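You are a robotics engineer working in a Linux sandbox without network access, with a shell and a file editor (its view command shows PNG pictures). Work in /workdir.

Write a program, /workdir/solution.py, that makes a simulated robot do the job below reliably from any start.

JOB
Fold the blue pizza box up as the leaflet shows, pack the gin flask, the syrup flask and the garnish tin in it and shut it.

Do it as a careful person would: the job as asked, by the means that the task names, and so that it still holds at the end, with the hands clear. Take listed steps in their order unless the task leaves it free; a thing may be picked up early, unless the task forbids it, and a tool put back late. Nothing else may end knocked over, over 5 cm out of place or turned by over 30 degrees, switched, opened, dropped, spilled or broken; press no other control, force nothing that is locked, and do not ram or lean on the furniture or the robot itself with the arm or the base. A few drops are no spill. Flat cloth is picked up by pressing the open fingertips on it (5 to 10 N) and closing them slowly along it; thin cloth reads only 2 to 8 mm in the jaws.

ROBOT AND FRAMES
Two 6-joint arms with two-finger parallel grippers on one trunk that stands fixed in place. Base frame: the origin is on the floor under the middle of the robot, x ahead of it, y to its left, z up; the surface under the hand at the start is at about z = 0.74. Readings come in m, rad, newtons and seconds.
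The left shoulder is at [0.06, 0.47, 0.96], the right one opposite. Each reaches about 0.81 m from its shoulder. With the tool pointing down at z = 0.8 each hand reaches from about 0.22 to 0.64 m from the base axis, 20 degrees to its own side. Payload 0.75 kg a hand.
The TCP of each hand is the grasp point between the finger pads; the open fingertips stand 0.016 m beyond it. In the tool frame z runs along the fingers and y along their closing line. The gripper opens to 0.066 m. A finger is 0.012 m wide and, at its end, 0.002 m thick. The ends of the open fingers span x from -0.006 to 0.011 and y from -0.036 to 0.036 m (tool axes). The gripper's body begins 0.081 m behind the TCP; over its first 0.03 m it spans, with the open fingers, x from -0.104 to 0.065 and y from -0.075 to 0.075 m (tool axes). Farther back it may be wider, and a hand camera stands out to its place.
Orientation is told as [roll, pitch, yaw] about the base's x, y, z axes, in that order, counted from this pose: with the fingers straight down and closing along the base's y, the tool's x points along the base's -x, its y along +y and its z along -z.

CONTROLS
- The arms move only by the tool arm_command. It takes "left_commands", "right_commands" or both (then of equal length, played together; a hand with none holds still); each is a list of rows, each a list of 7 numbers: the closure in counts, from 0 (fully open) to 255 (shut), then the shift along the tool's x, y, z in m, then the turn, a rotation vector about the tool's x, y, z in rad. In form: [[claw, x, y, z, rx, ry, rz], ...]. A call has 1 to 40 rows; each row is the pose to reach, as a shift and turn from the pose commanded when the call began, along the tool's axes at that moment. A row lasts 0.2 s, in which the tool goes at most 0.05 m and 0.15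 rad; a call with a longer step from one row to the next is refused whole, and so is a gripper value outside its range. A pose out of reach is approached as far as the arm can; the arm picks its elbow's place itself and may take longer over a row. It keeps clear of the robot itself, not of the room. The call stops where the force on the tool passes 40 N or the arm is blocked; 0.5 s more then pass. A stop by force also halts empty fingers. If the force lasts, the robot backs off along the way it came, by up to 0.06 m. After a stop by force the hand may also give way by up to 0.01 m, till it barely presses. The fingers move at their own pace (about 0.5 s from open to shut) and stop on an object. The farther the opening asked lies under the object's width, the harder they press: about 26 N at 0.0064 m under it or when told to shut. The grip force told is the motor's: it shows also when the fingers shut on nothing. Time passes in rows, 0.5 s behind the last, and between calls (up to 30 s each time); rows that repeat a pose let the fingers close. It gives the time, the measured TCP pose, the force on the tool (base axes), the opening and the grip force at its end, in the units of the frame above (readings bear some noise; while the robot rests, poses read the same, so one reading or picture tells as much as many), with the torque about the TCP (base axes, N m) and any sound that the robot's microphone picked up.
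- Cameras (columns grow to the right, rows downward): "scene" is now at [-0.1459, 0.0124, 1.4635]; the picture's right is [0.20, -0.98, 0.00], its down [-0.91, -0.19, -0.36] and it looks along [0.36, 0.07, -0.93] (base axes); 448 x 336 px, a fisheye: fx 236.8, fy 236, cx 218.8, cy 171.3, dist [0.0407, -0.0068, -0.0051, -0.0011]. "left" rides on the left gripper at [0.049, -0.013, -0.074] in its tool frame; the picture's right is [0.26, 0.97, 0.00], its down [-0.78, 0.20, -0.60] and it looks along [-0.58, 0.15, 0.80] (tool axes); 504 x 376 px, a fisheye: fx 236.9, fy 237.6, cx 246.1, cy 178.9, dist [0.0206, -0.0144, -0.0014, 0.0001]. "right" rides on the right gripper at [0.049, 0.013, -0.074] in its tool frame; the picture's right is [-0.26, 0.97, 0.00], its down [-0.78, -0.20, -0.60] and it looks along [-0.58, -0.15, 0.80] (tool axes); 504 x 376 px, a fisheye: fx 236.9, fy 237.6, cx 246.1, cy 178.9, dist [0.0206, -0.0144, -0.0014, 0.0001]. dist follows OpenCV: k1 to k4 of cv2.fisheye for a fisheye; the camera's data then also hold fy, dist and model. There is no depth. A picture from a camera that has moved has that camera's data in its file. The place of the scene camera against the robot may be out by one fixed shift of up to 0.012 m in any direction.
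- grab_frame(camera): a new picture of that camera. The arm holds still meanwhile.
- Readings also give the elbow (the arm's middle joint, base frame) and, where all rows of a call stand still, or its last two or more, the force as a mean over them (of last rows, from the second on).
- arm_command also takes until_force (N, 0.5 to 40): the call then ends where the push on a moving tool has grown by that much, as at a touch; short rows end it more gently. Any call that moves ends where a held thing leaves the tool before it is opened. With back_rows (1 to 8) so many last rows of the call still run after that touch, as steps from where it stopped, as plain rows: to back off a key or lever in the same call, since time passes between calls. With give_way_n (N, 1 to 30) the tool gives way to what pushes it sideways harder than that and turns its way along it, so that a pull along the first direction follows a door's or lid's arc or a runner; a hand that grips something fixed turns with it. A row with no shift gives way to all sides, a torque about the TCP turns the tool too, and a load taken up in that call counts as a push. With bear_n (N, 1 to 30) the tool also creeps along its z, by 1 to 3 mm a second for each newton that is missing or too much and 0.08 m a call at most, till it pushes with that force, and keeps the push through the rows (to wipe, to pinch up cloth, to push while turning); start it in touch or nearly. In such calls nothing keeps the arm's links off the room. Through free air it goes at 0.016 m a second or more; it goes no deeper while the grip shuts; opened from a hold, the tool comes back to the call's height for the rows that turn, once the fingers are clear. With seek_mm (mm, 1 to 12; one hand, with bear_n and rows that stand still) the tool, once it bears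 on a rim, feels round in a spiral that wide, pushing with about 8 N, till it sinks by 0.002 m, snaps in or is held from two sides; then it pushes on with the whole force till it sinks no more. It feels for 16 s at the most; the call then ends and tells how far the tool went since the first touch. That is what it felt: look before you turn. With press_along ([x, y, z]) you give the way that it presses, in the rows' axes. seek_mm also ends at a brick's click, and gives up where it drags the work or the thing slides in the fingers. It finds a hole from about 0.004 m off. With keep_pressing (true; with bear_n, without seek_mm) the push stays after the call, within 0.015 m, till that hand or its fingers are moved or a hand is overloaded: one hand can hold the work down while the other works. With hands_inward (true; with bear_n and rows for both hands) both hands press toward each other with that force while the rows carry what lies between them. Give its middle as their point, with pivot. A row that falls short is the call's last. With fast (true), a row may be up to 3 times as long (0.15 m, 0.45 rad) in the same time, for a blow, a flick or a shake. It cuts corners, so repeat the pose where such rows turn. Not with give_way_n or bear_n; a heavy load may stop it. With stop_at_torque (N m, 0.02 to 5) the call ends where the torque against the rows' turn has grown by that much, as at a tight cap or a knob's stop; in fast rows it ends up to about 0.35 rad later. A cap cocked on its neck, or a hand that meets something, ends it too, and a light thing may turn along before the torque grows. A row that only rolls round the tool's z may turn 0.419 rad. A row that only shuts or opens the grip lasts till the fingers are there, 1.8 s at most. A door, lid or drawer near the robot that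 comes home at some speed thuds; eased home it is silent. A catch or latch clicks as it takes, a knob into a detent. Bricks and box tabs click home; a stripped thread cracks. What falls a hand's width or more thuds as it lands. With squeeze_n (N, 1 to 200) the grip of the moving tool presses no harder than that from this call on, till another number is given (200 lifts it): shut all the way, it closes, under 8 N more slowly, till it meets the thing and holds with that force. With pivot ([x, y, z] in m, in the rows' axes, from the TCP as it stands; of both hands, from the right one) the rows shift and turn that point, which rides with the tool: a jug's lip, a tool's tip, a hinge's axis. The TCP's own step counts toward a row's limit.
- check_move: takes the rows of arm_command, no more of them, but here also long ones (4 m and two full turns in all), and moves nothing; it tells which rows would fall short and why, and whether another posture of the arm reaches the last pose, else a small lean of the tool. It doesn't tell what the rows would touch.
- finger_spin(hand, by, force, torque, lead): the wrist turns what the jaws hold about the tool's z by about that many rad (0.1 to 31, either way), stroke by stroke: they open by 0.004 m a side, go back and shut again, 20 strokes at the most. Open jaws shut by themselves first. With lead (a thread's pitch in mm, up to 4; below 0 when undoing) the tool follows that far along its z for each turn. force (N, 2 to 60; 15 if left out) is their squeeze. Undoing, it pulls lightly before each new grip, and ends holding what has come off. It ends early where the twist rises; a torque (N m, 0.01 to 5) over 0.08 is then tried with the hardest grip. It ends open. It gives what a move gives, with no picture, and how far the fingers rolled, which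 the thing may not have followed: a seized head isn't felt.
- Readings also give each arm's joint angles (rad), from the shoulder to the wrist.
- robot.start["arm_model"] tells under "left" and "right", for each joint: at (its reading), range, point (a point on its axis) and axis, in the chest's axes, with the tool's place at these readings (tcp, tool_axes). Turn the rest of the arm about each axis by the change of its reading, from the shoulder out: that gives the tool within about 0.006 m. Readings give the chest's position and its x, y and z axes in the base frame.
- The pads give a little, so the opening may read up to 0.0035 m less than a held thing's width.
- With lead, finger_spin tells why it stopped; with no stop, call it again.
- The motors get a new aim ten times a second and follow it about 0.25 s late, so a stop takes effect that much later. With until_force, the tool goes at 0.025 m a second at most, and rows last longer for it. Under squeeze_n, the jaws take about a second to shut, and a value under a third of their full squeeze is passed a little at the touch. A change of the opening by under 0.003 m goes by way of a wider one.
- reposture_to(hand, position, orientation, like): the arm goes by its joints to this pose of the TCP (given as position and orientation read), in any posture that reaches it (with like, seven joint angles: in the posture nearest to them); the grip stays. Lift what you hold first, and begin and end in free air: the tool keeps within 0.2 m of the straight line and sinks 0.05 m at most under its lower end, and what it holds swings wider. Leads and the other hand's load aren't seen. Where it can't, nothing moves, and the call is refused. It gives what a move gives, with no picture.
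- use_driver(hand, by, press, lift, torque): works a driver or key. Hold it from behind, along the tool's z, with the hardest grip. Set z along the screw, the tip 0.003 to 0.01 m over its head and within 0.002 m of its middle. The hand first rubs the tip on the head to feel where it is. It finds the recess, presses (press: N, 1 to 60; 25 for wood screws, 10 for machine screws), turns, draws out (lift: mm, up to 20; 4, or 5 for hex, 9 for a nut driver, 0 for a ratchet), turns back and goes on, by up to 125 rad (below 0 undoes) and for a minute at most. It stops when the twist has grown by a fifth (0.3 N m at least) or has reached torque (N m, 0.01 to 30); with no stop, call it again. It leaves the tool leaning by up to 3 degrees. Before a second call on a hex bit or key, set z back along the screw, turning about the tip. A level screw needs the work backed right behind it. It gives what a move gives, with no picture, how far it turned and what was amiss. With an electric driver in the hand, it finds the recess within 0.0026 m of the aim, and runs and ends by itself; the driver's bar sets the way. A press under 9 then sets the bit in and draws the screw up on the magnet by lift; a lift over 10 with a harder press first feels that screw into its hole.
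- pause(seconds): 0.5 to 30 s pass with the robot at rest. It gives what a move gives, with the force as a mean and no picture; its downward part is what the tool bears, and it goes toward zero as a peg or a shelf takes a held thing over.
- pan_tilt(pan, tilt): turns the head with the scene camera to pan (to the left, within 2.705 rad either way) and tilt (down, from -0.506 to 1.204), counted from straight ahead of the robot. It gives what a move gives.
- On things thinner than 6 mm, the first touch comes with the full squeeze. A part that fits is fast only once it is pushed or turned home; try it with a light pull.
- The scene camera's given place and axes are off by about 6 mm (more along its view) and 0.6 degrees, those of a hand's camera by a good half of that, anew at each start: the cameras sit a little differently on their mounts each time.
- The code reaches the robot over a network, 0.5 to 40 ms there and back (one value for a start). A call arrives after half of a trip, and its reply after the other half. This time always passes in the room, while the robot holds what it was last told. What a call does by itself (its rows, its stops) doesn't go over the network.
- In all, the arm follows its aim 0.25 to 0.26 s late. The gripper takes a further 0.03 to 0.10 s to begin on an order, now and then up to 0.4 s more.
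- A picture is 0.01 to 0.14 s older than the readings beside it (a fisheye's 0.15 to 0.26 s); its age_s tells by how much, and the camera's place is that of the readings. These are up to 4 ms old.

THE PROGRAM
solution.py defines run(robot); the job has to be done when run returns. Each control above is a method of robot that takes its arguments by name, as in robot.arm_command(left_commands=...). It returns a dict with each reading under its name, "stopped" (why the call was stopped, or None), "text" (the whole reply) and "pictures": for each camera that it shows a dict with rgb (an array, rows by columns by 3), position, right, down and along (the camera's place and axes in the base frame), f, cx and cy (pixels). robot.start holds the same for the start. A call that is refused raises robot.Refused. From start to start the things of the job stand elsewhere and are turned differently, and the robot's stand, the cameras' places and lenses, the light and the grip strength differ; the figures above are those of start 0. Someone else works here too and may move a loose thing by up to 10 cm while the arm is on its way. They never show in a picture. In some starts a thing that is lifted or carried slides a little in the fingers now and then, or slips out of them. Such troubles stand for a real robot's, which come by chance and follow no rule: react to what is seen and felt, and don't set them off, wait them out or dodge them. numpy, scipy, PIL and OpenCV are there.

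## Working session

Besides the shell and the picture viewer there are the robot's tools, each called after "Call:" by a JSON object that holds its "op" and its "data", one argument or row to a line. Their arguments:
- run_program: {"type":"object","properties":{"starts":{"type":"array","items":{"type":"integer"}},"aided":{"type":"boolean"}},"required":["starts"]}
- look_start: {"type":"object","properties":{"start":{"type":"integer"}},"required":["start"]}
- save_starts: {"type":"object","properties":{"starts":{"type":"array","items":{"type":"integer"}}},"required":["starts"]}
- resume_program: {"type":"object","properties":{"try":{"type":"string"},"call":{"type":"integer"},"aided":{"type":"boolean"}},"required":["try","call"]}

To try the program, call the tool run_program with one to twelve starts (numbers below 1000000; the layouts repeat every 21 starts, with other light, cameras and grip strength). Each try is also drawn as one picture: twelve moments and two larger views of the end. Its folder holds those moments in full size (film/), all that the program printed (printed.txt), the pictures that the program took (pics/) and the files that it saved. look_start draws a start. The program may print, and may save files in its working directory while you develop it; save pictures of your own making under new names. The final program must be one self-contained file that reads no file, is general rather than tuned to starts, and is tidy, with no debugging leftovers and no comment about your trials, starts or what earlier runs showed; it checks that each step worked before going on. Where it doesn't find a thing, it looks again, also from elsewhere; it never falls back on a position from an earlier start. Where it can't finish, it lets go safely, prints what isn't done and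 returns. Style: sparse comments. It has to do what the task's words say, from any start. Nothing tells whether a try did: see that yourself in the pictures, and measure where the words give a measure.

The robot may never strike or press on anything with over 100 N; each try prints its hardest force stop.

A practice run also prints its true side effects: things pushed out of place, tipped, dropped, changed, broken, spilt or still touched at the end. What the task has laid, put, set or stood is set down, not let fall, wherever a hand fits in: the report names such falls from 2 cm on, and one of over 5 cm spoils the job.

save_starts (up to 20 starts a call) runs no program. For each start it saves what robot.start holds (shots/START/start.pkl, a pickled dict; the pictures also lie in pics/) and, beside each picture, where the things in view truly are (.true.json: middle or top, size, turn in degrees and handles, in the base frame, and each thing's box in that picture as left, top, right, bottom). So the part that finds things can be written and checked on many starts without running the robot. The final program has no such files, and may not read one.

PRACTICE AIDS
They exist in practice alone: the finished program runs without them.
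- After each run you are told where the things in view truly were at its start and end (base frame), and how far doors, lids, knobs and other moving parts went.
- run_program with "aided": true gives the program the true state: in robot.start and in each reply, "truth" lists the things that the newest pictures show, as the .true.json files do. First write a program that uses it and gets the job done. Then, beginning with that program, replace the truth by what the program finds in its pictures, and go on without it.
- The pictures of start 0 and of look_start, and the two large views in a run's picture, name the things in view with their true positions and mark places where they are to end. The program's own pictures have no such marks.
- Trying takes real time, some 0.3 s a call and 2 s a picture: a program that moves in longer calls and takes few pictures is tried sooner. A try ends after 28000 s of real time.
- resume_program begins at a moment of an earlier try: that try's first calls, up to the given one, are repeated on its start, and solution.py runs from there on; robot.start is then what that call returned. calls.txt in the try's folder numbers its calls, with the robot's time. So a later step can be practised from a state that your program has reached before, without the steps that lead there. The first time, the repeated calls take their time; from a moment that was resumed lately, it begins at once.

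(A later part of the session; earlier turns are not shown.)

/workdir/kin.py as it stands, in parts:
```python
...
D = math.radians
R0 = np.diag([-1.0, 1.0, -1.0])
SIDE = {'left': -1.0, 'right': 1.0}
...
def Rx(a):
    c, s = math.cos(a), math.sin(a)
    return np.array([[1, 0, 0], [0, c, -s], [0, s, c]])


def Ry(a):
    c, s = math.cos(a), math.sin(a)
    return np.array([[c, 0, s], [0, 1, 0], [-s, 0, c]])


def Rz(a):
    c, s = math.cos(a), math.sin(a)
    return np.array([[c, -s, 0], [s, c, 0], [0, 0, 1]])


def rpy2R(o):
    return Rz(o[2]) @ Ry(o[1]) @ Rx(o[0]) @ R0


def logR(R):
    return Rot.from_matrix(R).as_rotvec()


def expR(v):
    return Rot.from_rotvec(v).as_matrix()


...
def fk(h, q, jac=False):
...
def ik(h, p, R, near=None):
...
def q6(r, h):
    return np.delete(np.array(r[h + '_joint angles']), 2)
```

```bash
cd /workdir; cat > bot0.py <<'EOF'
import pickle
np.set_printoptions(suppress=True, linewidth=200)
LOG = []
class Bot:
    def __init__(s, robot):
        s.r = robot; s.last = robot.start
        s.cmd = {h: [s.pos(h), s.rot(h)] for h in SIDE}
        if s.last['t'] == 0:
            for h in SIDE: s.cmd[h][1] = R0.copy()
        s.grip = {h: int(round(255 * (1 - min(1, s.last[h + '_opening'] / 0.066)))) for h in SIDE}
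        s.log('start', s.last)
    def log(s, what, r, **k):
        LOG.append(dict(what=what, r={a: b for a, b in r.items() if a not in ('text', 'scene', 'left', 'right')}, cmd={h: [x.copy() for x in s.cmd[h]] for h in SIDE}, last={a: b for a, b in s.last.items() if a not in ('text', 'pictures', 'truth', 'scene', 'left', 'right')}, **k))
    def save(s): pickle.dump(LOG, open('log.pkl', 'wb'))
    def pos(s, h): return np.array(s.last[h + '_position'])
    def rot(s, h): return rpy2R(s.last[h + '_orientation'])
    def pic(s, c):
        r = s.r.grab_frame(camera=c); s.log('pic', r, cam=c); return r['pictures'][c]
    def pause(s, t):
        s.last = s.r.pause(seconds=t); s.log('pause', s.last); return s.last
    def path(s, h, pts, step=0.04, astep=0.14, hold=0, quiet=False, **kw):
        p0, Ra = s.cmd[h]; pc, Rc = p0, Ra; rows = []
        g = s.grip[h]
        for p, R, gg in pts:
            p = pc if p is None else np.array(p, float); R = Rc if R is None else R
            g0 = g; g = g if gg is None else gg
            rv = logR(Rc.T @ R)
            n = max(1, int(math.ceil(max(np.linalg.norm(p - pc) / step, np.linalg.norm(rv) / astep))))
            for k in range(1, n + 1):
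                pk, Rk = pc + (p - pc) * k / n, Rc @ expR(rv * k / n)
                if ik(h, pk, Rk) is None: raise Exception('out of reach %s %s' % (h, pk))
                rows.append([int(g0 + (g - g0) * k / n)] + list(map(float, Ra.T @ (pk - p0))) + list(map(float, logR(Ra.T @ Rk))))
            pc, Rc = p, R
        rows += [rows[-1]] * hold
        s.last = s.r.arm_command(**{h + '_commands': rows}, **kw)
        s.cmd[h] = [pc, Rc]; s.grip[h] = g
        s.log('move', s.last, h=h, kw=kw)
        if not quiet: print('%.1f' % s.last['t'], h[0], 'cmd', np.round(pc * 1000, 1), 'err', np.round((s.pos(h) - pc) * 1000, 1), np.round(np.degrees(logR(s.rot(h) @ Rc.T)), 1), 'F', s.last[h + '_contact_force'], 'op', s.last[h + '_opening'], s.last['stopped'] or '', s.last.get('sound', ''))
        if s.last['stopped'] or 'bear_n' in kw: s.cmd[h] = [s.pos(h), Rc]
        return s.last
    def move(s, h, p=None, R=None, g=None, **kw): return s.path(h, [(p, R, g)], **kw)
def angles(r):
    return {t['name'].replace('blue pizza box ', ''): t['now'] for t in r.get('truth', []) if 'now' in t and abs(t['now']) > 0.5}
def boxpose(r):
    for t in r.get('truth', []):
        if t['name'] == 'blue pizza box': return t['centre'], t['yaw'], t['tilt']
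def run(robot):
    b = Bot(robot)
    try: main(b)
    finally: b.save()
EOF
cat > e.py <<'EOF'
def main(b):
    rng = np.random.default_rng(0)
    b.move('left', [0.30, 0.25, 1.0])
    for k in range(26):
        while True:
            p = np.array([rng.uniform(0.3, 0.52), rng.uniform(-0.36, 0.0), rng.uniform(0.80, 0.92)])
            R = Rz(rng.uniform(-1.2, 1.2)) @ Ry(rng.uniform(-0.2, 0.5)) @ Rx(rng.uniform(-0.3, 0.3)) @ R0
            q = ik('right', p, R)
            if q is not None and q[2] > 0.6 and abs(q[5]) < 2.5: break
        b.move('right', p, R)
        b.pic('right')
        if k < 8:
            b.pause(1.0); b.pause(3.0)
        if 8 <= k < 14:
            for d in rng.normal(size=(3, 3)):
                b.move('right', b.cmd['right'][0] + d * 0.004)
    b.move('right', [0.35, -0.2, 0.82], R0)
    for k in range(8): b.move('right', b.cmd['right'][0] + [0, 0, 0.002])
    for k in range(8): b.move('right', b.cmd['right'][0] + [0, 0, -0.002])
    for k in range(6): b.move('right', b.cmd['right'][0] + [0.0014, -0.0014, 0])
    for k in range(6): b.move('right', b.cmd['right'][0] - [0.0014, -0.0014, 0])
EOF
cat kin.py bot0.py e.py > solution.py
```

```text
(no output)
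```

Call:
{"op": "run_program", "data": {
  "starts": [1],
  "aided": true
}}

```text
start 1: the program ran to its end; ended at 138 s after 116 calls; force stops 0; side effects: none; picture: runs/005_start1/film.png
truly, at the start (base frame, m): blue pizza box middle [0.417, -0.133, 0.741], turned -163.0 degrees; gin flask middle [0.307, 0.113, 0.751], turned 31.0 degrees; blue pizza box inside top [0.418, -0.134, 0.743], turned -163.0 degrees; syrup flask middle [0.411, 0.203, 0.751], turned -164.0 degrees; garnish tin middle [0.555, 0.18, 0.752], turned 32.0 degrees; blue pizza box right side middle [0.305, -0.168, 0.741], turned to 0.0 degrees (shut 90.0, open 0.0); blue pizza box inner wall middle [0.363, 0.039, 0.741], turned to 0.0 degrees (shut 90.0, open 0.0); blue pizza box right front ear middle [0.269, -0.051, 0.741], turned to -0.0 degrees (shut 90.0, open 0.0); blue pizza box wall top middle [0.372, 0.012, 0.741], turned to -0.0 degrees (shut 90.0, open 0.0); blue pizza box front wall middle [0.381, -0.016, 0.741], turned to -0.0 degrees (shut 90.0, open 0.0); blue pizza box right back ear middle [0.342, -0.284, 0.741], turned to 0.0 degrees (shut 90.0, open 0.0); blue pizza box back wall middle [0.454, -0.249, 0.741], turned to -0.0 degrees (shut 90.0, open 0.0); blue pizza box left front ear middle [0.492, 0.019, 0.741], turned to -0.0 degrees (shut 90.0, open 0.0); blue pizza box left side middle [0.529, -0.098, 0.741], turned to 0.0 degrees (shut 90.0, open 0.0); blue pizza box left back ear middle [0.565, -0.214, 0.741], turned to 0.0 degrees (shut 90.0, open 0.0); blue pizza box right lid wing middle [0.388, -0.396, 0.741], turned to 0.0 degrees (shut 90.0, open 0.0)
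truly, at the end (base frame, m): blue pizza box middle [0.417, -0.133, 0.741], turned -163.0 degrees; gin flask middle [0.307, 0.113, 0.751], turned 31.0 degrees; blue pizza box inside top [0.418, -0.134, 0.743], turned -163.0 degrees; syrup flask middle [0.411, 0.203, 0.751], turned -164.0 degrees; garnish tin middle [0.555, 0.18, 0.752], turned 32.0 degrees; blue pizza box right side middle [0.305, -0.168, 0.741], turned to 0.0 degrees (shut 90.0, open 0.0); blue pizza box right back ear middle [0.342, -0.284, 0.741], turned to 0.0 degrees (shut 90.0, open 0.0); blue pizza box back wall middle [0.454, -0.249, 0.741], turned to -0.0 degrees (shut 90.0, open 0.0); blue pizza box right front ear middle [0.269, -0.051, 0.741], turned to -0.0 degrees (shut 90.0, open 0.0); blue pizza box front wall middle [0.381, -0.016, 0.741], turned to -0.0 degrees (shut 90.0, open 0.0); blue pizza box right lid wing middle [0.388, -0.396, 0.741], turned to 0.0 degrees (shut 90.0, open 0.0); blue pizza box left side middle [0.529, -0.098, 0.741], turned to 0.0 degrees (shut 90.0, open 0.0); blue pizza box lid middle [0.489, -0.361, 0.741], turned to 0.0 degrees (shut 90.0, open 0.0); blue pizza box wall top middle [0.372, 0.012, 0.741], turned to -0.0 degrees (shut 90.0, open 0.0); blue pizza box left back ear middle [0.565, -0.214, 0.741], turned to 0.0 degrees (shut 90.0, open 0.0); blue pizza box inner wall middle [0.363, 0.039, 0.741], turned to 0.0 degrees (shut 90.0, open 0.0)
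truly, parts that move: blue pizza box right side turns from 90 (shut) to 0 (open) degrees: 0 at the start, 0 to 0 on the way, 0 at the end; blue pizza box inner wall turns from 90 (shut) to 0 (open) degrees: 0 at the start, 0 to 0 on the way, 0 at the end; blue pizza box right front ear turns from 90 (shut) to 0 (open) degrees: -0 at the start, -0 to -0 on the way, -0 at the end; blue pizza box wall top turns from 90 (shut) to 0 (open) degrees: -0 at the start, -0 to -0 on the way, -0 at the end; blue pizza box front wall turns from 90 (shut) to 0 (open) degrees: -0 at the start, -0 to -0 on the way, -0 at the end; blue pizza box right back ear turns from 90 (shut) to 0 (open) degrees: 0 at the start, 0 to 0 on the way, 0 at the end; blue pizza box back wall turns from 90 (shut) to 0 (open) degrees: -0 at the start, -0 to -0 on the way, -0 at the end; blue pizza box left front ear turns from 90 (shut) to 0 (open) degrees: -0 at the start, -0 to -0 on the way, -0 at the end
5.  -3.1 -9.1] [-1.2  1.3 -0.1] F [1.9, 2.3, -8.0] op 0.0659  
121.3 r cmd [ 350. -200.  830.] err [-5.8 -3.8 -9.5] [-1.3  1.5 -0.1] F [-1.8, -0.6, -9.2] op 0.0659  
122.0 r cmd [ 350. -200.  832.] err [-5.4 -3.6 -9.8] [-1.3  1.5 -0.1] F [-1.8, -0.3, -8.8] op 0.0659  
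122.7 r cmd [ 350. -200.  834.] err [-4.7 -3.9 -9.4] [-1.2  1.3 -0.1] F [1.2, 2.7, -8.0] op 0.0659  
123.4 r cmd [ 350. -200.  836.] err [-5.2 -4.1 -9.9] [-1.2  1.4 -0.1] F [1.8, 2.0, -8.4] op 0.0659  
124.1 r cmd [ 350. -200.  834.] err [-5.1 -4.  -7.6] [-1.2  1.4 -0.1] F [3.6, 3.7, -5.2] op 0.0659  
124.8 r cmd [ 350. -200.  832.] err [-4.4 -3.8 -5.3] [-1.1  1.2 -0.1] F [5.0, 3.3, -2.8] op 0.0659  
125.5 r cmd [ 350. -200.  830.] err [-3.4 -2.6 -3.3] [-0.8  0.9 -0.1] F [6.4, 5.8, -2.7] op 0.0659  
126.2 r cmd [ 350. -200.  828.] err [-2.5 -1.9 -1.7] [-0.6  0.7 -0.1] F [6.5, 7.6, -0.6] op 0.0659  
127.0 r cmd [ 350. -200.  826.] err [-2.1 -1.4  0.3] [-0.4  0.5 -0.1] F [3.6, 3.7, 1.1] op 0.0659  
127.7 r cmd [ 350. -200.  824.] err [-1.4 -0.7  2.2] [-0.2  0.3 -0.1] F [3.2, 3.0, 2.8] op 0.0659  
128.4 r cmd [ 350. -200.  822.] err [-1.2 -0.5  3.9] [-0.1  0.2 -0.1] F [3.2, 2.5, 3.4] op 0.0659  
129.1 r cmd [ 350. -200.  820.] err [-0.7 -0.1  6.1] [ 0.   0.  -0.1] F [-1.1, -0.1, 4.9] op 0.0659  
129.8 r cmd [ 351.4 -201.4  820. ] err [-1.2  1.   5.7] [ 0.2 -0.1 -0.1] F [0.6, 2.4, 5.5] op 0.0659  
130.5 r cmd [ 352.8 -202.8  820. ] err [-1.1  0.6  5.2] [ 0.1 -0.1 -0.1] F [1.7, 2.7, 4.5] op 0.0659  
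131.2 r cmd [ 354.2 -204.2  820. ] err [-1.6  0.9  5. ] [ 0.1 -0.1 -0.1] F [-4.0, -3.5, 2.1] op 0.0659  
132.0 r cmd [ 355.6 -205.6  820. ] err [-1.2  0.3  5.1] [ 0.1 -0.1 -0.1] F [-5.5, -3.8, 3.4] op 0.0659  
132.7 r cmd [ 357. -207.  820.] err [-2.   1.   4.9] [ 0.1 -0.1  0. ] F [-3.5, -2.2, 2.0] op 0.0659  
133.4 r cmd [ 358.4 -208.4  820. ] err [-2.8  1.6  4.9] [0.1 0.  0. ] F [-3.8, -1.7, 2.7] op 0.0659  
134.1 r cmd [ 357. -207.  820.] err [-1.4  0.1  4.8] [ 0.1 -0.  -0.1] F [-3.1, -1.9, 2.6] op 0.0659  
134.8 r cmd [ 355.6 -205.6  820. ] err [-0.2 -1.   4.8] [0.1 0.  0. ] F [1.8, 0.8, 4.0] op 0.0659  
135.5 r cmd [ 354.2 -204.2  820. ] err [ 0.3 -1.5  4.7] [0.1 0.  0.1] F [0.3, -2.1, 3.1] op 0.0659  
136.2 r cmd [ 352.8 -202.8  820. ] err [ 0.3 -1.6  4.6] [0.1 0.  0. ] F [-2.3, -2.6, 4.0] op 0.0659  
137.0 r cmd [ 351.4 -201.4  820. ] err [ 0.4 -1.7  4.1] [0. 0. 0.] F [-0.8, -2.3, 4.0] op 0.0659  
137.7 r cmd [ 350. -200.  820.] err [ 0.1 -1.1  4.1] [0.1 0.  0. ] F [-1.3, -1.9, 3.2] op 0.0659
```

```bash
cd /workdir; ls runs/005_start1; cat > an1.py <<'EOF'
from kin import *
import pickle,sys
np.set_printoptions(suppress=True, linewidth=200, precision=1)
L=pickle.load(open(sys.argv[1]+'/log.pkl','rb'))
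h='right'; qp=None; X=[];Y=[]
for e in L:
    if e['what'] not in('move','pause'): continue
    r=e['r']; q=ik(h,np.array(r[h+'_position']),rpy2R(r[h+'_orientation']),q6(r,h)); q0=q6(r,h)
    qc=ik(h,*e['cmd'][h],q0)
    J=fk(h,q0,True)[2]; tau=J.T@np.r_[r[h+'_contact_force'],r[h+'_ft_torque']]
    dq=qc-qp if qp is not None else qc*0; qp=qc
    X.append(q0-qc);Y.append(tau)
    if len(X)<62: print(e['what'][0],'dq',np.round(dq*1000).astype(int),'err',(q0-qc)*1000,'tau',np.round(tau,2).tolist())
X=np.array(X);Y=np.array(Y)
for j in range(6):
    c=np.polyfit(X[:,j],Y[:,j],1); print(j,c.tolist(),np.std(Y[:,j]-np.polyval(c,X[:,j])))
EOF
python3 an1.py runs/005_start1
```

```text
calls.txt
film
film.png
log.pkl
pics
printed.txt
solution.py
m dq [0 0 0 0 0 0] err [  0.7   9.3 -13.4   0.   17.5  -3.3] tau [-0.08, 0.74, 0.74, 0.05, 0.08, -0.03]
m dq [-564  229  603  685 -951  103] err [  7.2  -8.2 -12.5 -10.5  17.9  12.8] tau [-0.09, -2.55, -2.42, 0.42, -0.28, -0.03]
p dq [0 0 0 0 0 0] err [  4.2  -7.2 -12.5  -3.5  15.9  10.8] tau [0.16, -2.2, -1.88, 0.31, -0.09, -0.05]
p dq [0 0 0 0 0 0] err [  4.2  -7.2 -10.5  -3.5  15.9  10.8] tau [0.08, -2.02, -1.27, 0.19, 0.15, -0.06]
m dq [  584   570 -1309 -1038  1173 -1207] err [-3.2 -2.2 -0.6  6.   9.6 -2.2] tau [-1.49, 2.95, 5.71, 0.45, 4.93, -0.04]
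p dq [0 0 0 0 0 0] err [-3.2 -1.2 -3.6  6.  11.6 -3.2] tau [-1.62, 1.83, 4.55, 0.19, 4.27, 0.0]
p dq [0 0 0 0 0 0] err [-1.2 -1.2 -5.6  4.  11.6 -3.2] tau [-1.24, 1.94, 3.87, 0.24, 3.4, -0.02]
m dq [-781 -457  755  688 -369 1038] err [  3.   38.6 -14.5  -3.2  21.1  -6.2] tau [-0.71, -0.2, -4.76, 0.38, -3.34, 0.0]
p dq [0 0 0 0 0 0] err [  2.   36.6 -11.5  -0.2  17.1  -6.2] tau [-0.79, -0.08, -4.67, 0.34, -3.4, -0.0]
p dq [0 0 0 0 0 0] err [ 2.  33.6 -9.5 -0.2 17.1 -6.2] tau [-0.96, 0.59, -3.34, 0.0, -2.77, -0.03]
m dq [ 442 -129  537   75 -675  364] err [-1.  14.8 -3.5 -6.7 18.   3.2] tau [-0.47, 0.18, -3.85, 0.2, -2.22, -0.11]
p dq [0 0 0 0 0 0] err [ 1.  14.8 -0.5 -6.7 13.   5.2] tau [-0.97, 0.31, -3.3, 0.0, -1.96, -0.07]
p dq [0 0 0 0 0 0] err [ 1.  12.8  1.5 -6.7 13.   5.2] tau [-1.06, 0.19, -2.92, -0.08, -1.73, -0.09]
m dq [   40   158  -726  -474   877 -1712] err [ 0.3  0.8 -7.4  3.6 14.4  6.1] tau [-0.28, 1.42, 4.92, 0.18, 3.05, -0.01]
p dq [0 0 0 0 0 0] err [  1.3   4.8 -14.4   1.6  19.4   3.1] tau [-0.23, 0.81, 3.13, 0.11, 1.95, 0.05]
p dq [0 0 0 0 0 0] err [  1.3   4.8 -14.4   1.6  19.4   3.1] tau [-0.35, 0.8, 2.51, 0.02, 1.5, 0.02]
m dq [  -1  104  167  -41 -379  636] err [  1.6  -0.8 -17.4   6.6  21.8 -11.5] tau [-0.36, -2.26, -1.75, -0.13, -0.07, 0.01]
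p dq [0 0 0 0 0 0] err [  1.6  -0.8 -10.4   6.6  11.8  -9.5] tau [-0.18, -2.11, -2.0, -0.06, -0.34, 0.02]
p dq [0 0 0 0 0 0] err [ 1.6  0.2 -6.4  6.6 11.8 -9.5] tau [0.12, -1.35, -1.13, 0.07, -0.07, -0.0]
m dq [ -91 -242  307  205 -247 -584] err [ -0.   29.6 -17.2  -5.9  27.3   3.7] tau [-0.03, -0.19, -4.63, 0.06, -2.87, -0.04]
p dq [0 0 0 0 0 0] err [ -2.   28.6 -13.2  -1.9  25.3   2.7] tau [-0.1, 0.1, -3.93, 0.08, -2.49, 0.01]
p dq [0 0 0 0 0 0] err [ -2.   26.6 -12.2  -1.9  23.3   2.7] tau [0.11, 0.26, -3.38, 0.09, -2.24, -0.01]
m dq [ 338  300 -626  273  647 1869] err [-4.6  0.5 -0.3 -6.2  8.1 -8.1] tau [1.07, 1.91, 5.35, -0.75, 3.67, -0.01]
p dq [0 0 0 0 0 0] err [-2.6  0.5 -2.3 -6.2 10.1 -4.1] tau [0.65, 1.56, 4.63, -0.73, 3.23, -0.01]
p dq [0 0 0 0 0 0] err [-2.6  2.5 -3.3 -5.2 10.1 -4.1] tau [0.67, 1.04, 3.64, -0.52, 2.64, -0.01]
m dq [ -228  -557  1040  -738  -826 -1228] err [  4.2  19.8 -12.2  13.5  18.7  -1.2] tau [0.93, -0.01, -3.62, 0.04, -2.1, 0.12]
m dq [ -8 -27   9   6  14 -16] err [ 5.5 20.5 -9.2  5.8  7.3 -0.8] tau [1.15, 0.76, -3.18, -0.03, -2.64, -0.04]
m dq [ 7  0  4 -1 -2  9] err [ -1.2  20.4 -11.5   7.2  11.7 -11.3] tau [0.56, 0.13, -3.81, -0.41, -2.33, -0.08]
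m dq [  2  16 -35   6  18  -7] err [-2.8  4.2  2.3  5.4  5.8 -6.2] tau [-0.61, 1.62, 3.38, 0.22, 1.14, 0.02]
m dq [ 113  333 -665  712  674  660] err [ -2.8 -12.3   7.5 -10.3  10.7  -0.7] tau [0.78, 0.79, 4.37, -0.69, 2.64, -0.03]
m dq [  8  28 -29   2  -1   7] err [-1.7 -8.5  3.9 -6.8 16.1  0.9] tau [0.99, 1.26, 4.74, -0.7, 2.94, -0.07]
m dq [ 9  2 -4  3 -1  9] err [-1.  -3.3 -2.2 -6.6 17.3  3. ] tau [0.85, 1.01, 4.52, -0.66, 3.03, -0.02]
m dq [-10  24 -33  -3  12  -6] err [ 6.1 -6.5  4.8 -3.4  8.7  8.8] tau [1.46, 1.04, 4.74, -0.27, 2.88, 0.01]
m dq [   32   -30    53  -179  -407 -1159] err [  5.4  28.8 -13.1  -4.5  23.2   9.5] tau [-0.01, -0.5, -3.89, 0.26, -2.53, 0.01]
m dq [ 14  10 -13  -1   1  15] err [-1.8 18.7 -1.7 -3.1 22.4 -1.6] tau [-0.31, 2.29, 3.04, -0.37, 1.48, -0.02]
m dq [-12  14 -14   1   2 -12] err [ 2.8  4.5  0.5 -4.  18.5  6.3] tau [0.2, 2.1, 4.25, -0.3, 2.35, 0.01]
m dq [  4  11 -22  -1  10   7] err [-1.7 -3.8  1.4 -2.8 13.7 -0.4] tau [0.42, 1.54, 5.13, -0.27, 3.09, -0.02]
m dq [-131  514 -720 -355  716  213] err [  3.2  -5.3   0.8   8.2   9.1 -12.5] tau [-0.84, 3.17, 5.67, 0.22, 4.67, -0.07]
m dq [  9  -3  24   5 -19  13] err [ -0.    7.9 -33.9  -3.8  27.7  -9.4] tau [0.04, -2.69, -2.06, -0.25, -0.56, -0.07]
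m dq [  6   6  18   4 -23  11] err [ -1.3   3.5 -30.5  -3.6  25.4 -10. ] tau [-0.09, -2.8, -2.0, -0.41, -0.41, -0.02]
m dq [-5 -2  3 -2 -1 -5] err [  5.4   7.7 -21.4  -1.6  17.8  -3.4] tau [0.03, -2.63, -2.37, -0.25, -0.94, 0.0]
m dq [-183 -293  236  537  -93 1572] err [  3.8  40.3 -13.9   0.9  13.4  -3.9] tau [-1.43, -0.97, -5.37, 0.22, -4.73, 0.01]
m dq [  5  24 -56   3  28  16] err [-0.8 14.  -2.1 -0.3  9.7  1.3] tau [0.69, 2.32, 3.9, -0.68, 2.47, -0.0]
m dq [ -2  20 -18  -1  -1  -3] err [ 1.6  3.2 -6.2  0.5 10.6  4.2] tau [1.63, 1.96, 5.27, -0.41, 4.23, -0.0]
m dq [ -4  -7  31  -3 -22 -13] err [  4.   10.8 -15.7   3.2  18.2   6.5] tau [-0.83, -2.23, -3.07, 0.37, -1.66, 0.03]
m dq [ 233 -297  484 -412 -443 -895] err [ -1.8  36.3 -15.8   7.8  20.8   4.2] tau [-0.11, -0.9, -5.29, -0.01, -3.56, 0.08]
m dq [ -7   9 -30   0  21  -8] err [ 3.4 22.2  9.3  4.7  7.2  3.3] tau [0.3, 3.06, 2.57, 0.33, 0.35, 0.09]
m dq [  0  35 -28   0  -7   0] err [  1.7 -11.1   9.2   4.8  14.5   2.2] tau [0.71, 0.89, 4.77, 0.46, 3.53, 0.03]
m dq [ -4  15 -31   0  16  -5] err [ 3.  -8.6  8.4  4.7  7.   1.3] tau [0.26, 1.97, 5.46, 0.31, 3.27, 0.06]
m dq [-393  193 -291  -36  538 -117] err [  2.6 -11.9  17.6   3.5   0.7   2.6] tau [-0.55, 1.33, 4.72, 0.1, 3.32, 0.04]
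m dq [-124 -610 1079  550 -852   43] err [  4.5  22.2 -23.7 -10.5  31.   11.8] tau [-0.5, 0.29, -3.31, 0.36, -2.06, -0.04]
m dq [ 779  548 -713 -365  118  709] err [-2.  -6.6 10.2  1.9  1.7 -2.6] tau [0.04, 1.48, 4.83, -0.12, 2.94, 0.0]
m dq [-408  322 -662  363  282 -122] err [ -2.2 -19.   28.5 -10.    4.6  -6.1] tau [1.7, 2.82, 5.49, -0.6, 4.77, -0.06]
m dq [  -3 -873 1180 -385 -519 -138] err [ 0.9 20.1 -8.8 13.6 24.1 -9.6] tau [-0.62, -0.21, -4.27, 0.06, -2.48, 0.07]
m dq [ -18 -108  281 -168  -24 -865] err [ -2.5  21.8 -16.6  13.3  21.   -6.1] tau [0.26, -0.07, -4.11, 0.13, -2.28, 0.07]
m dq [   17   718 -1127   254   524  1178] err [ 4.3 -9.4 13.2 -0.4  6.5 -5.7] tau [0.51, 2.14, 5.43, -0.35, 3.79, -0.05]
m dq [ 472 -308  616  -15 -772  899] err [ -6.3  31.3 -10.4   7.9  21.7 -10.4] tau [-0.53, -0.02, -4.58, 0.15, -2.67, 0.06]
m dq [ -499   -26   156  -101   231 -2076] err [  7.2  14.1 -11.2   3.7  17.2   9.3] tau [0.23, -0.78, -3.6, 0.29, -1.83, 0.07]
m dq [-216 -410  380  140  -90 1102] err [ -0.6  13.5 -12.    2.3  20.  -13.2] tau [0.27, 0.16, -3.84, 0.3, -2.6, -0.05]
m dq [  684   678 -1090  -462   500 -1096] err [-1.6 -2.4 -6.   5.6 18.6  0.1] tau [-1.34, 1.4, 4.92, 0.25, 3.66, 0.07]
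m dq [  39 -220  424  245 -237  965] err [ -2.8  34.6 -15.8  -5.2  20.5 -11.2] tau [-0.03, -0.06, -4.95, -0.17, -3.35, -0.06]
0 [31.700433170992326, -0.0046186065894680125] 0.6378893297897992
1 [15.773820798578766, 0.217708844908491] 1.5488531305811581
2 [201.1588639310018, 0.8052145917929946] 2.8533851758664572
3 [21.910079938333702, -0.03022718587672388] 0.2664228122227143
4 [-180.91588148925595, 2.694502167995037] 2.059786786468259
5 [0.9247434583189498, -0.0072950915559449585] 0.042088193589287594
```

```bash
cd /workdir; cat > cam.py <<'EOF'
import cv2


class Cam:
    """A fisheye picture with its pose: R's columns are right, down, along."""

    def __init__(self, d):
        self.rgb = np.asarray(d['rgb'])
        self.p = np.array(d['position'], float)
        u, _, vt = np.linalg.svd(np.array([d['right'], d['down'], d['along']], float).T)
        self.R = u @ vt
        self.f = np.array([d['f'], d.get('fy', d['f'])], float)
        self.c = np.array([d['cx'], d['cy']], float)
        self.k = np.array(d.get('dist', [0, 0, 0, 0]), float)

    def bend(self, t):
        s, k = t * t, self.k
        return t * (1 + s * (k[0] + s * (k[1] + s * (k[2] + s * k[3]))))

    def pixel(self, X):
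        r = np.maximum(np.hypot(X[..., 0], X[..., 1]), 1e-9)
        t = np.minimum(np.arctan2(r, X[..., 2]), 1.35)
        return X[..., :2] * (self.bend(t) / r)[..., None] * self.f + self.c

    def project(self, P):
        return self.pixel((np.asarray(P, float) - self.p) @ self.R)

    def ray(self, uv):
        m = (np.asarray(uv, float) - self.c) / self.f
        r = np.maximum(np.linalg.norm(m, axis=-1), 1e-9)
        t = r.copy()
        for _ in range(6):
            t = np.minimum(t + r - self.bend(t), 1.4)
        return np.concatenate([m * (np.sin(t) / r)[..., None], np.cos(t)[..., None]], -1)

    def on_plane(self, uv, z):
        d = self.ray(uv) @ self.R.T
        return self.p + d * ((z - self.p[2]) / np.minimum(d[..., 2], -1e-3))[..., None]


def sample(img, uv):
    m = uv.astype(np.float32)
    return cv2.remap(img, m[..., 0], m[..., 1], cv2.INTER_LINEAR, borderMode=cv2.BORDER_CONSTANT)
EOF
cat > geo1.py <<'EOF'
exec(open('kin.py').read()); exec(open('cam.py').read())
import pickle
from scipy.optimize import least_squares
np.set_printoptions(suppress=True, linewidth=200, precision=2)
L=pickle.load(open('runs/005_start1/log.pkl','rb'))
cams=[Cam(e['r']['pictures'][e['cam']]) for e in L if e['what']=='pic']
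RB=Rz(D(17.3)); PB=np.array([0.4172,-0.1328,0.743])
xs=np.arange(-160,160.01,0.5)/1000; ys=np.arange(225,-390.01,-0.5)/1000
G=np.stack(np.broadcast_arrays(xs[:,None][::-1],ys[None,:],0.0),-1)
def ortho(c): return sample(c.rgb,c.project(G@RB.T+PB))
if __name__=='__main__':
    ims=[cv2.resize(ortho(c),None,fx=0.3,fy=0.3,interpolation=cv2.INTER_AREA) for c in cams[:20]]
    cv2.imwrite('v/a.png',np.vstack([np.hstack(ims[i:i+4]) for i in range(0,20,4)])[...,::-1])
EOF
python3 geo1.py
```

```text
(no output)
```

View /workdir/v/a.png

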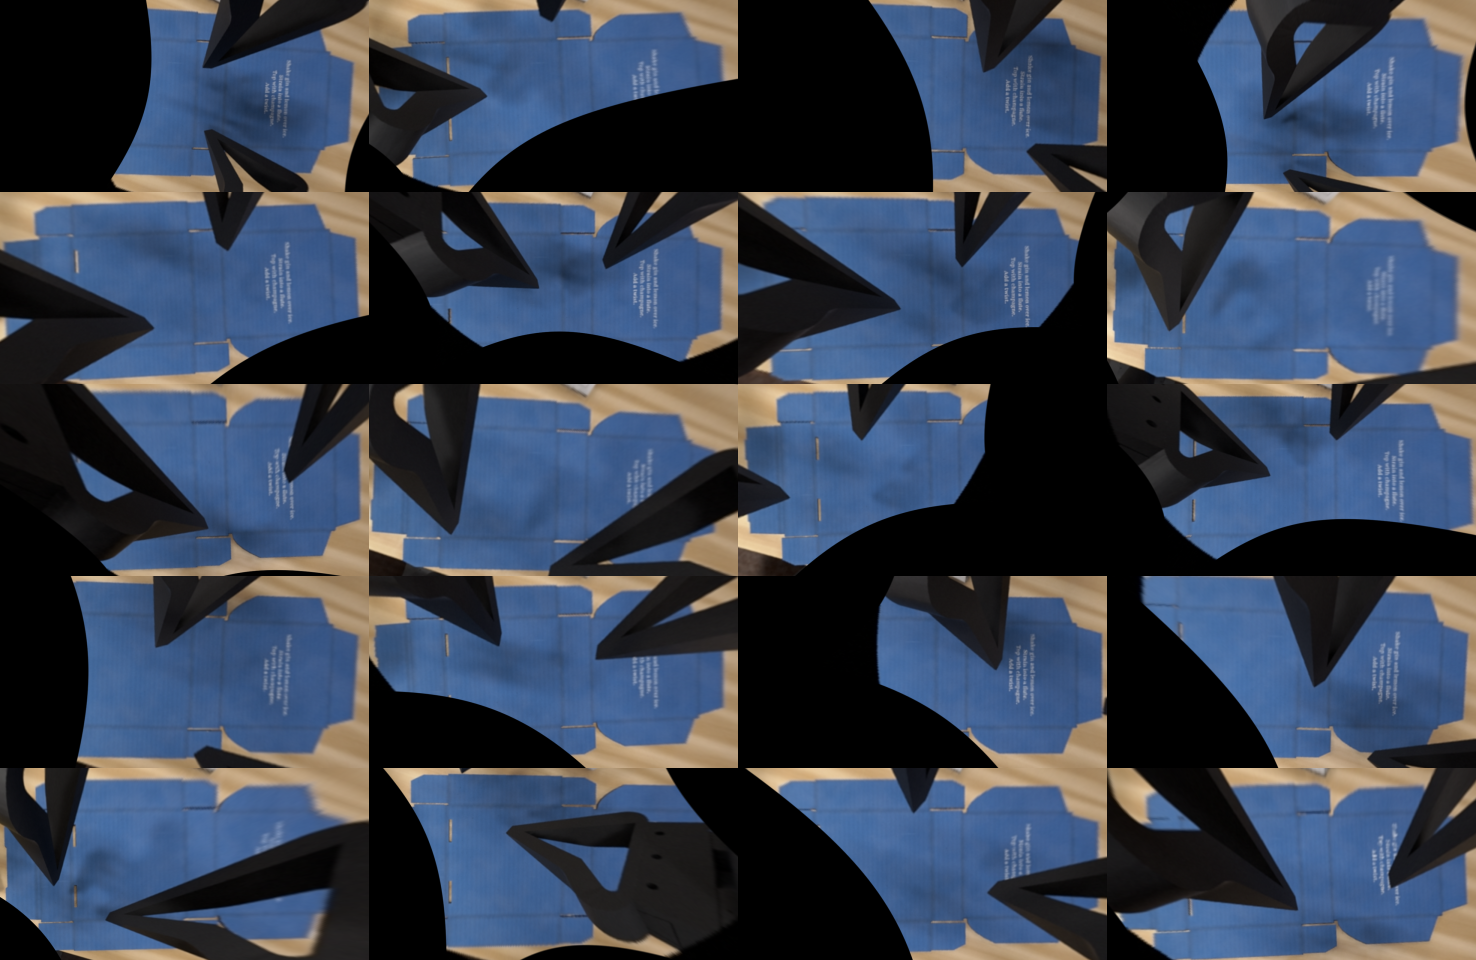

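```bash
cd /workdir; cat > geo2.py <<'EOF'
exec(open('geo1.py').read().split('if __name')[0])
half=[(0,199.5),(30,199.5),(30,205),(62,205),(62,199.5),(88,199.5),(88,154),None,(95,151.6),(130,151.6),(141,138),(141,94),(142.8,93),(142.8,-93),(141,-94),(141,-138),(130,-150.3),(95,-150.3),None,(110,-165),(127,-198),(127,-312),(87,-330.8),(70,-371.8),(0,-371.8)]
import sys,os
if os.path.exists('half.txt'): half=eval(open('half.txt').read())
def segs(half):
    S=[]
    for a,b in zip(half[:-1],half[1:]):
        if a is None or b is None: continue
        a=np.array(a,float);b=np.array(b,float); n=max(1,int(np.linalg.norm(b-a)/3)); t=(b-a)/np.linalg.norm(b-a); nr=np.array([-t[1],t[0]])
        if np.linalg.norm(b-a)<8: continue
        for k in range(1,n):
            p=a+(b-a)*k/n
            S.append([*p,*nr]); S.append([-p[0],p[1],-nr[0],nr[1]])
    return np.array(S)
S=segs(half); P=np.c_[S[:,:2]/1000,np.zeros(len(S))]@RB.T+PB; N=np.c_[S[:,2:],np.zeros(len(S))]@RB.T
def fit(c):
    f=cv2.GaussianBlur(c.rgb.astype(np.float32),(0,0),0.7)
    bl=(f[...,2]-f[...,0]); br=f.max(2)
    blue=((bl>0.25*br)&(br>50)).astype(np.float32); wood=((bl<-0.12*br)&(br>70)).astype(np.float32)
    p0,R0_=c.p.copy(),c.R.copy(); x=np.zeros(6)
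    for W in (40,30,20,12,8,5,4,4):
        uv=c.project(P); n=c.project(P+N*0.001)-uv; t=c.project(P+np.cross(N,[0,0,1])*0.001)-uv
        nn=np.c_[-t[:,1],t[:,0]]; nn/=np.linalg.norm(nn,axis=1)[:,None]+1e-9; nn*=np.sign((nn*n).sum(1))[:,None]
        s=np.arange(-W-5,W+5.01,0.5); U=uv[:,None]+nn[:,None]*s[None,:,None]
        B=sample(blue,U); Wd=sample(wood,U); V=sample(bl,U)
        sc=np.minimum(B[:,:-18],B[:,3:-15])*np.minimum(Wd[:,18:],Wd[:,15:-3])*(V[:,7:-11]-V[:,11:-7])
        i=np.argmax(sc*np.exp(-(s[9:-9]/W)**2/2),1); ar=np.arange(len(i)); ok=sc[ar,i]>10
        prof=V[ar[:,None],i[:,None]+np.arange(19)]; hi=prof[:,:3].mean(1); lo=prof[:,-3:].mean(1)
        d=s[i]-0.25+0.5*np.clip((prof-lo[:,None])/(hi-lo+1e-6)[:,None],0,1).sum(1)
        T=uv+nn*d[:,None]
        def res(x):
            c.p=p0+x[:3]; c.R=expR(x[3:])@R0_
            return np.r_[((c.project(P[ok])-T[ok])*nn[ok]).sum(1),x[:3]/0.02,x[3:]/0.1]
        o=least_squares(res,x,loss='cauchy',f_scale=max(0.6,W/6),x_scale=[.01]*3+[.05]*3); x=o.x; r=res(x)
    return x,ok.sum(),np.median(np.abs(r)),np.maximum(blue,wood)
acc=0;ws=0;out=[]
for c in cams:
    p0,Rr=c.p.copy(),c.R.copy()
    x,n,e,m=fit(c); out.append((p0,Rr,c.p,c.R,n,e)); print(x[:3]*1000,np.degrees(x[3:]),n,round(e,2))
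    if e<0.6 and n>120:
        Q=G@RB.T+PB; uv=c.project(Q); m=cv2.morphologyEx(m,cv2.MORPH_CLOSE,np.ones((7,7))); m=cv2.erode(m,np.ones((9,9)))
        dv=Q-c.p; dist=np.linalg.norm(dv,axis=-1)
        w=sample(m,uv)*(np.abs(dv[...,2])/dist**2)**5
        acc=acc+sample(c.rgb,uv)*w[...,None]; ws=ws+w
im=(acc/(ws[...,None]+1e-9)).astype(np.uint8)[...,::-1]; cv2.imwrite('v/ortho.png',im); pickle.dump(out,open('fit5.pkl','wb'))
EOF
python3 geo2.py; cat > geo3.py <<'EOF'
import cv2,numpy as np
im=cv2.imread('v/ortho.png').astype(np.float32); im=((im[::-1]+im)/2)[:330].clip(0,255).astype(np.uint8)
im=cv2.resize(im,None,fx=2.5,fy=2.5,interpolation=cv2.INTER_CUBIC)
U=lambda y:int(round((225-y)*5+0.75)); V=lambda x:int(round((160-x)*5+0.75))
for y in range(-380,221,20):
    for x in range(0,161,20): cv2.circle(im,(U(y),V(x)),1,(0,0,255),-1)
    cv2.putText(im,str(y),(U(y)-12,12),0,0.4,(0,0,0),1)
for x in range(0,161,20):
    for u in (0,1540): cv2.putText(im,str(x),(u,V(x)+4),0,0.4,(0,0,0),1)
cv2.imwrite('v/a.png',np.vstack([im[:,:1530],im[:,1540:3070]]))
EOF
python3 geo3.py
```

```text
[-3.13  7.32  7.12] [-1.15  0.32  2.59] 201 0.16
[ 0.04 -0.55 -2.  ] [-0.28 -0.79 -2.41] 232 0.21
[-0.21  3.77 -3.12] [-0.21  0.15  2.3 ] 209 0.19
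[ 9.4  -4.16  1.43] [-0.59  0.96  0.73] 213 0.49
[-5.87  1.07 -4.21] [-0.53 -0.76 -2.94] 323 0.25
[-19.56 -12.88  13.1 ] [ 2.04 -1.06  3.33] 180 0.19
[ 6.    2.06 -1.23] [-2.07  0.97 -1.59] 211 0.23
[ 5.46 -5.11 -2.73] [-0.48 -0.55  1.23] 390 0.33
[ 3.41 14.12  5.53] [-1.13  1.77 -1.98] 312 0.31
[ 4.14 -4.18 -3.02] [-1.53 -0.97  1.58] 315 0.21
[1.5  1.83 0.93] [-1.09  0.79 -1.23] 163 0.19
[-30.14 -27.74  30.7 ] [ 7.13 -1.49  4.44] 194 0.19
[ 2.5   0.78 -6.3 ] [-1.05  0.8   1.49] 313 0.3
[ 7.84  6.49 -2.43] [-1.31  0.83 -2.32] 262 0.38
[-0.16  9.44 -6.39] [-0.61 -0.53  0.55] 170 0.21
[10.65  3.33  0.35] [-1.41  2.02  1.31] 236 0.21
[10.55 -8.78  4.34] [-0.48  1.17 -0.84] 312 0.4
[-2.98  5.59 -4.19] [-1.69  0.68  0.03] 228 0.32
[ 4.26  1.61 -0.43] [0.06 0.37 0.  ] 273 0.49
[ 3.48 10.37  0.6 ] [-0.12  0.11 -2.67] 342 0.45
[-2.45 -2.39 -0.  ] [-0.89 -0.14  1.14] 265 0.3
[12.42 -7.11 -1.95] [-0.87  0.84  0.31] 284 0.39
[ 2.37 15.43 -1.5 ] [-0.83  0.49 -2.67] 147 0.18
[ 2.26 -2.32 -3.92] [-0.12  0.23  2.73] 220 0.34
[-5.14 -3.87 -4.57] [ 0.62 -1.61 -0.85] 220 0.38
[ 5.56 -2.22 -1.75] [-1.19 -0.54  1.14] 339 0.36
```

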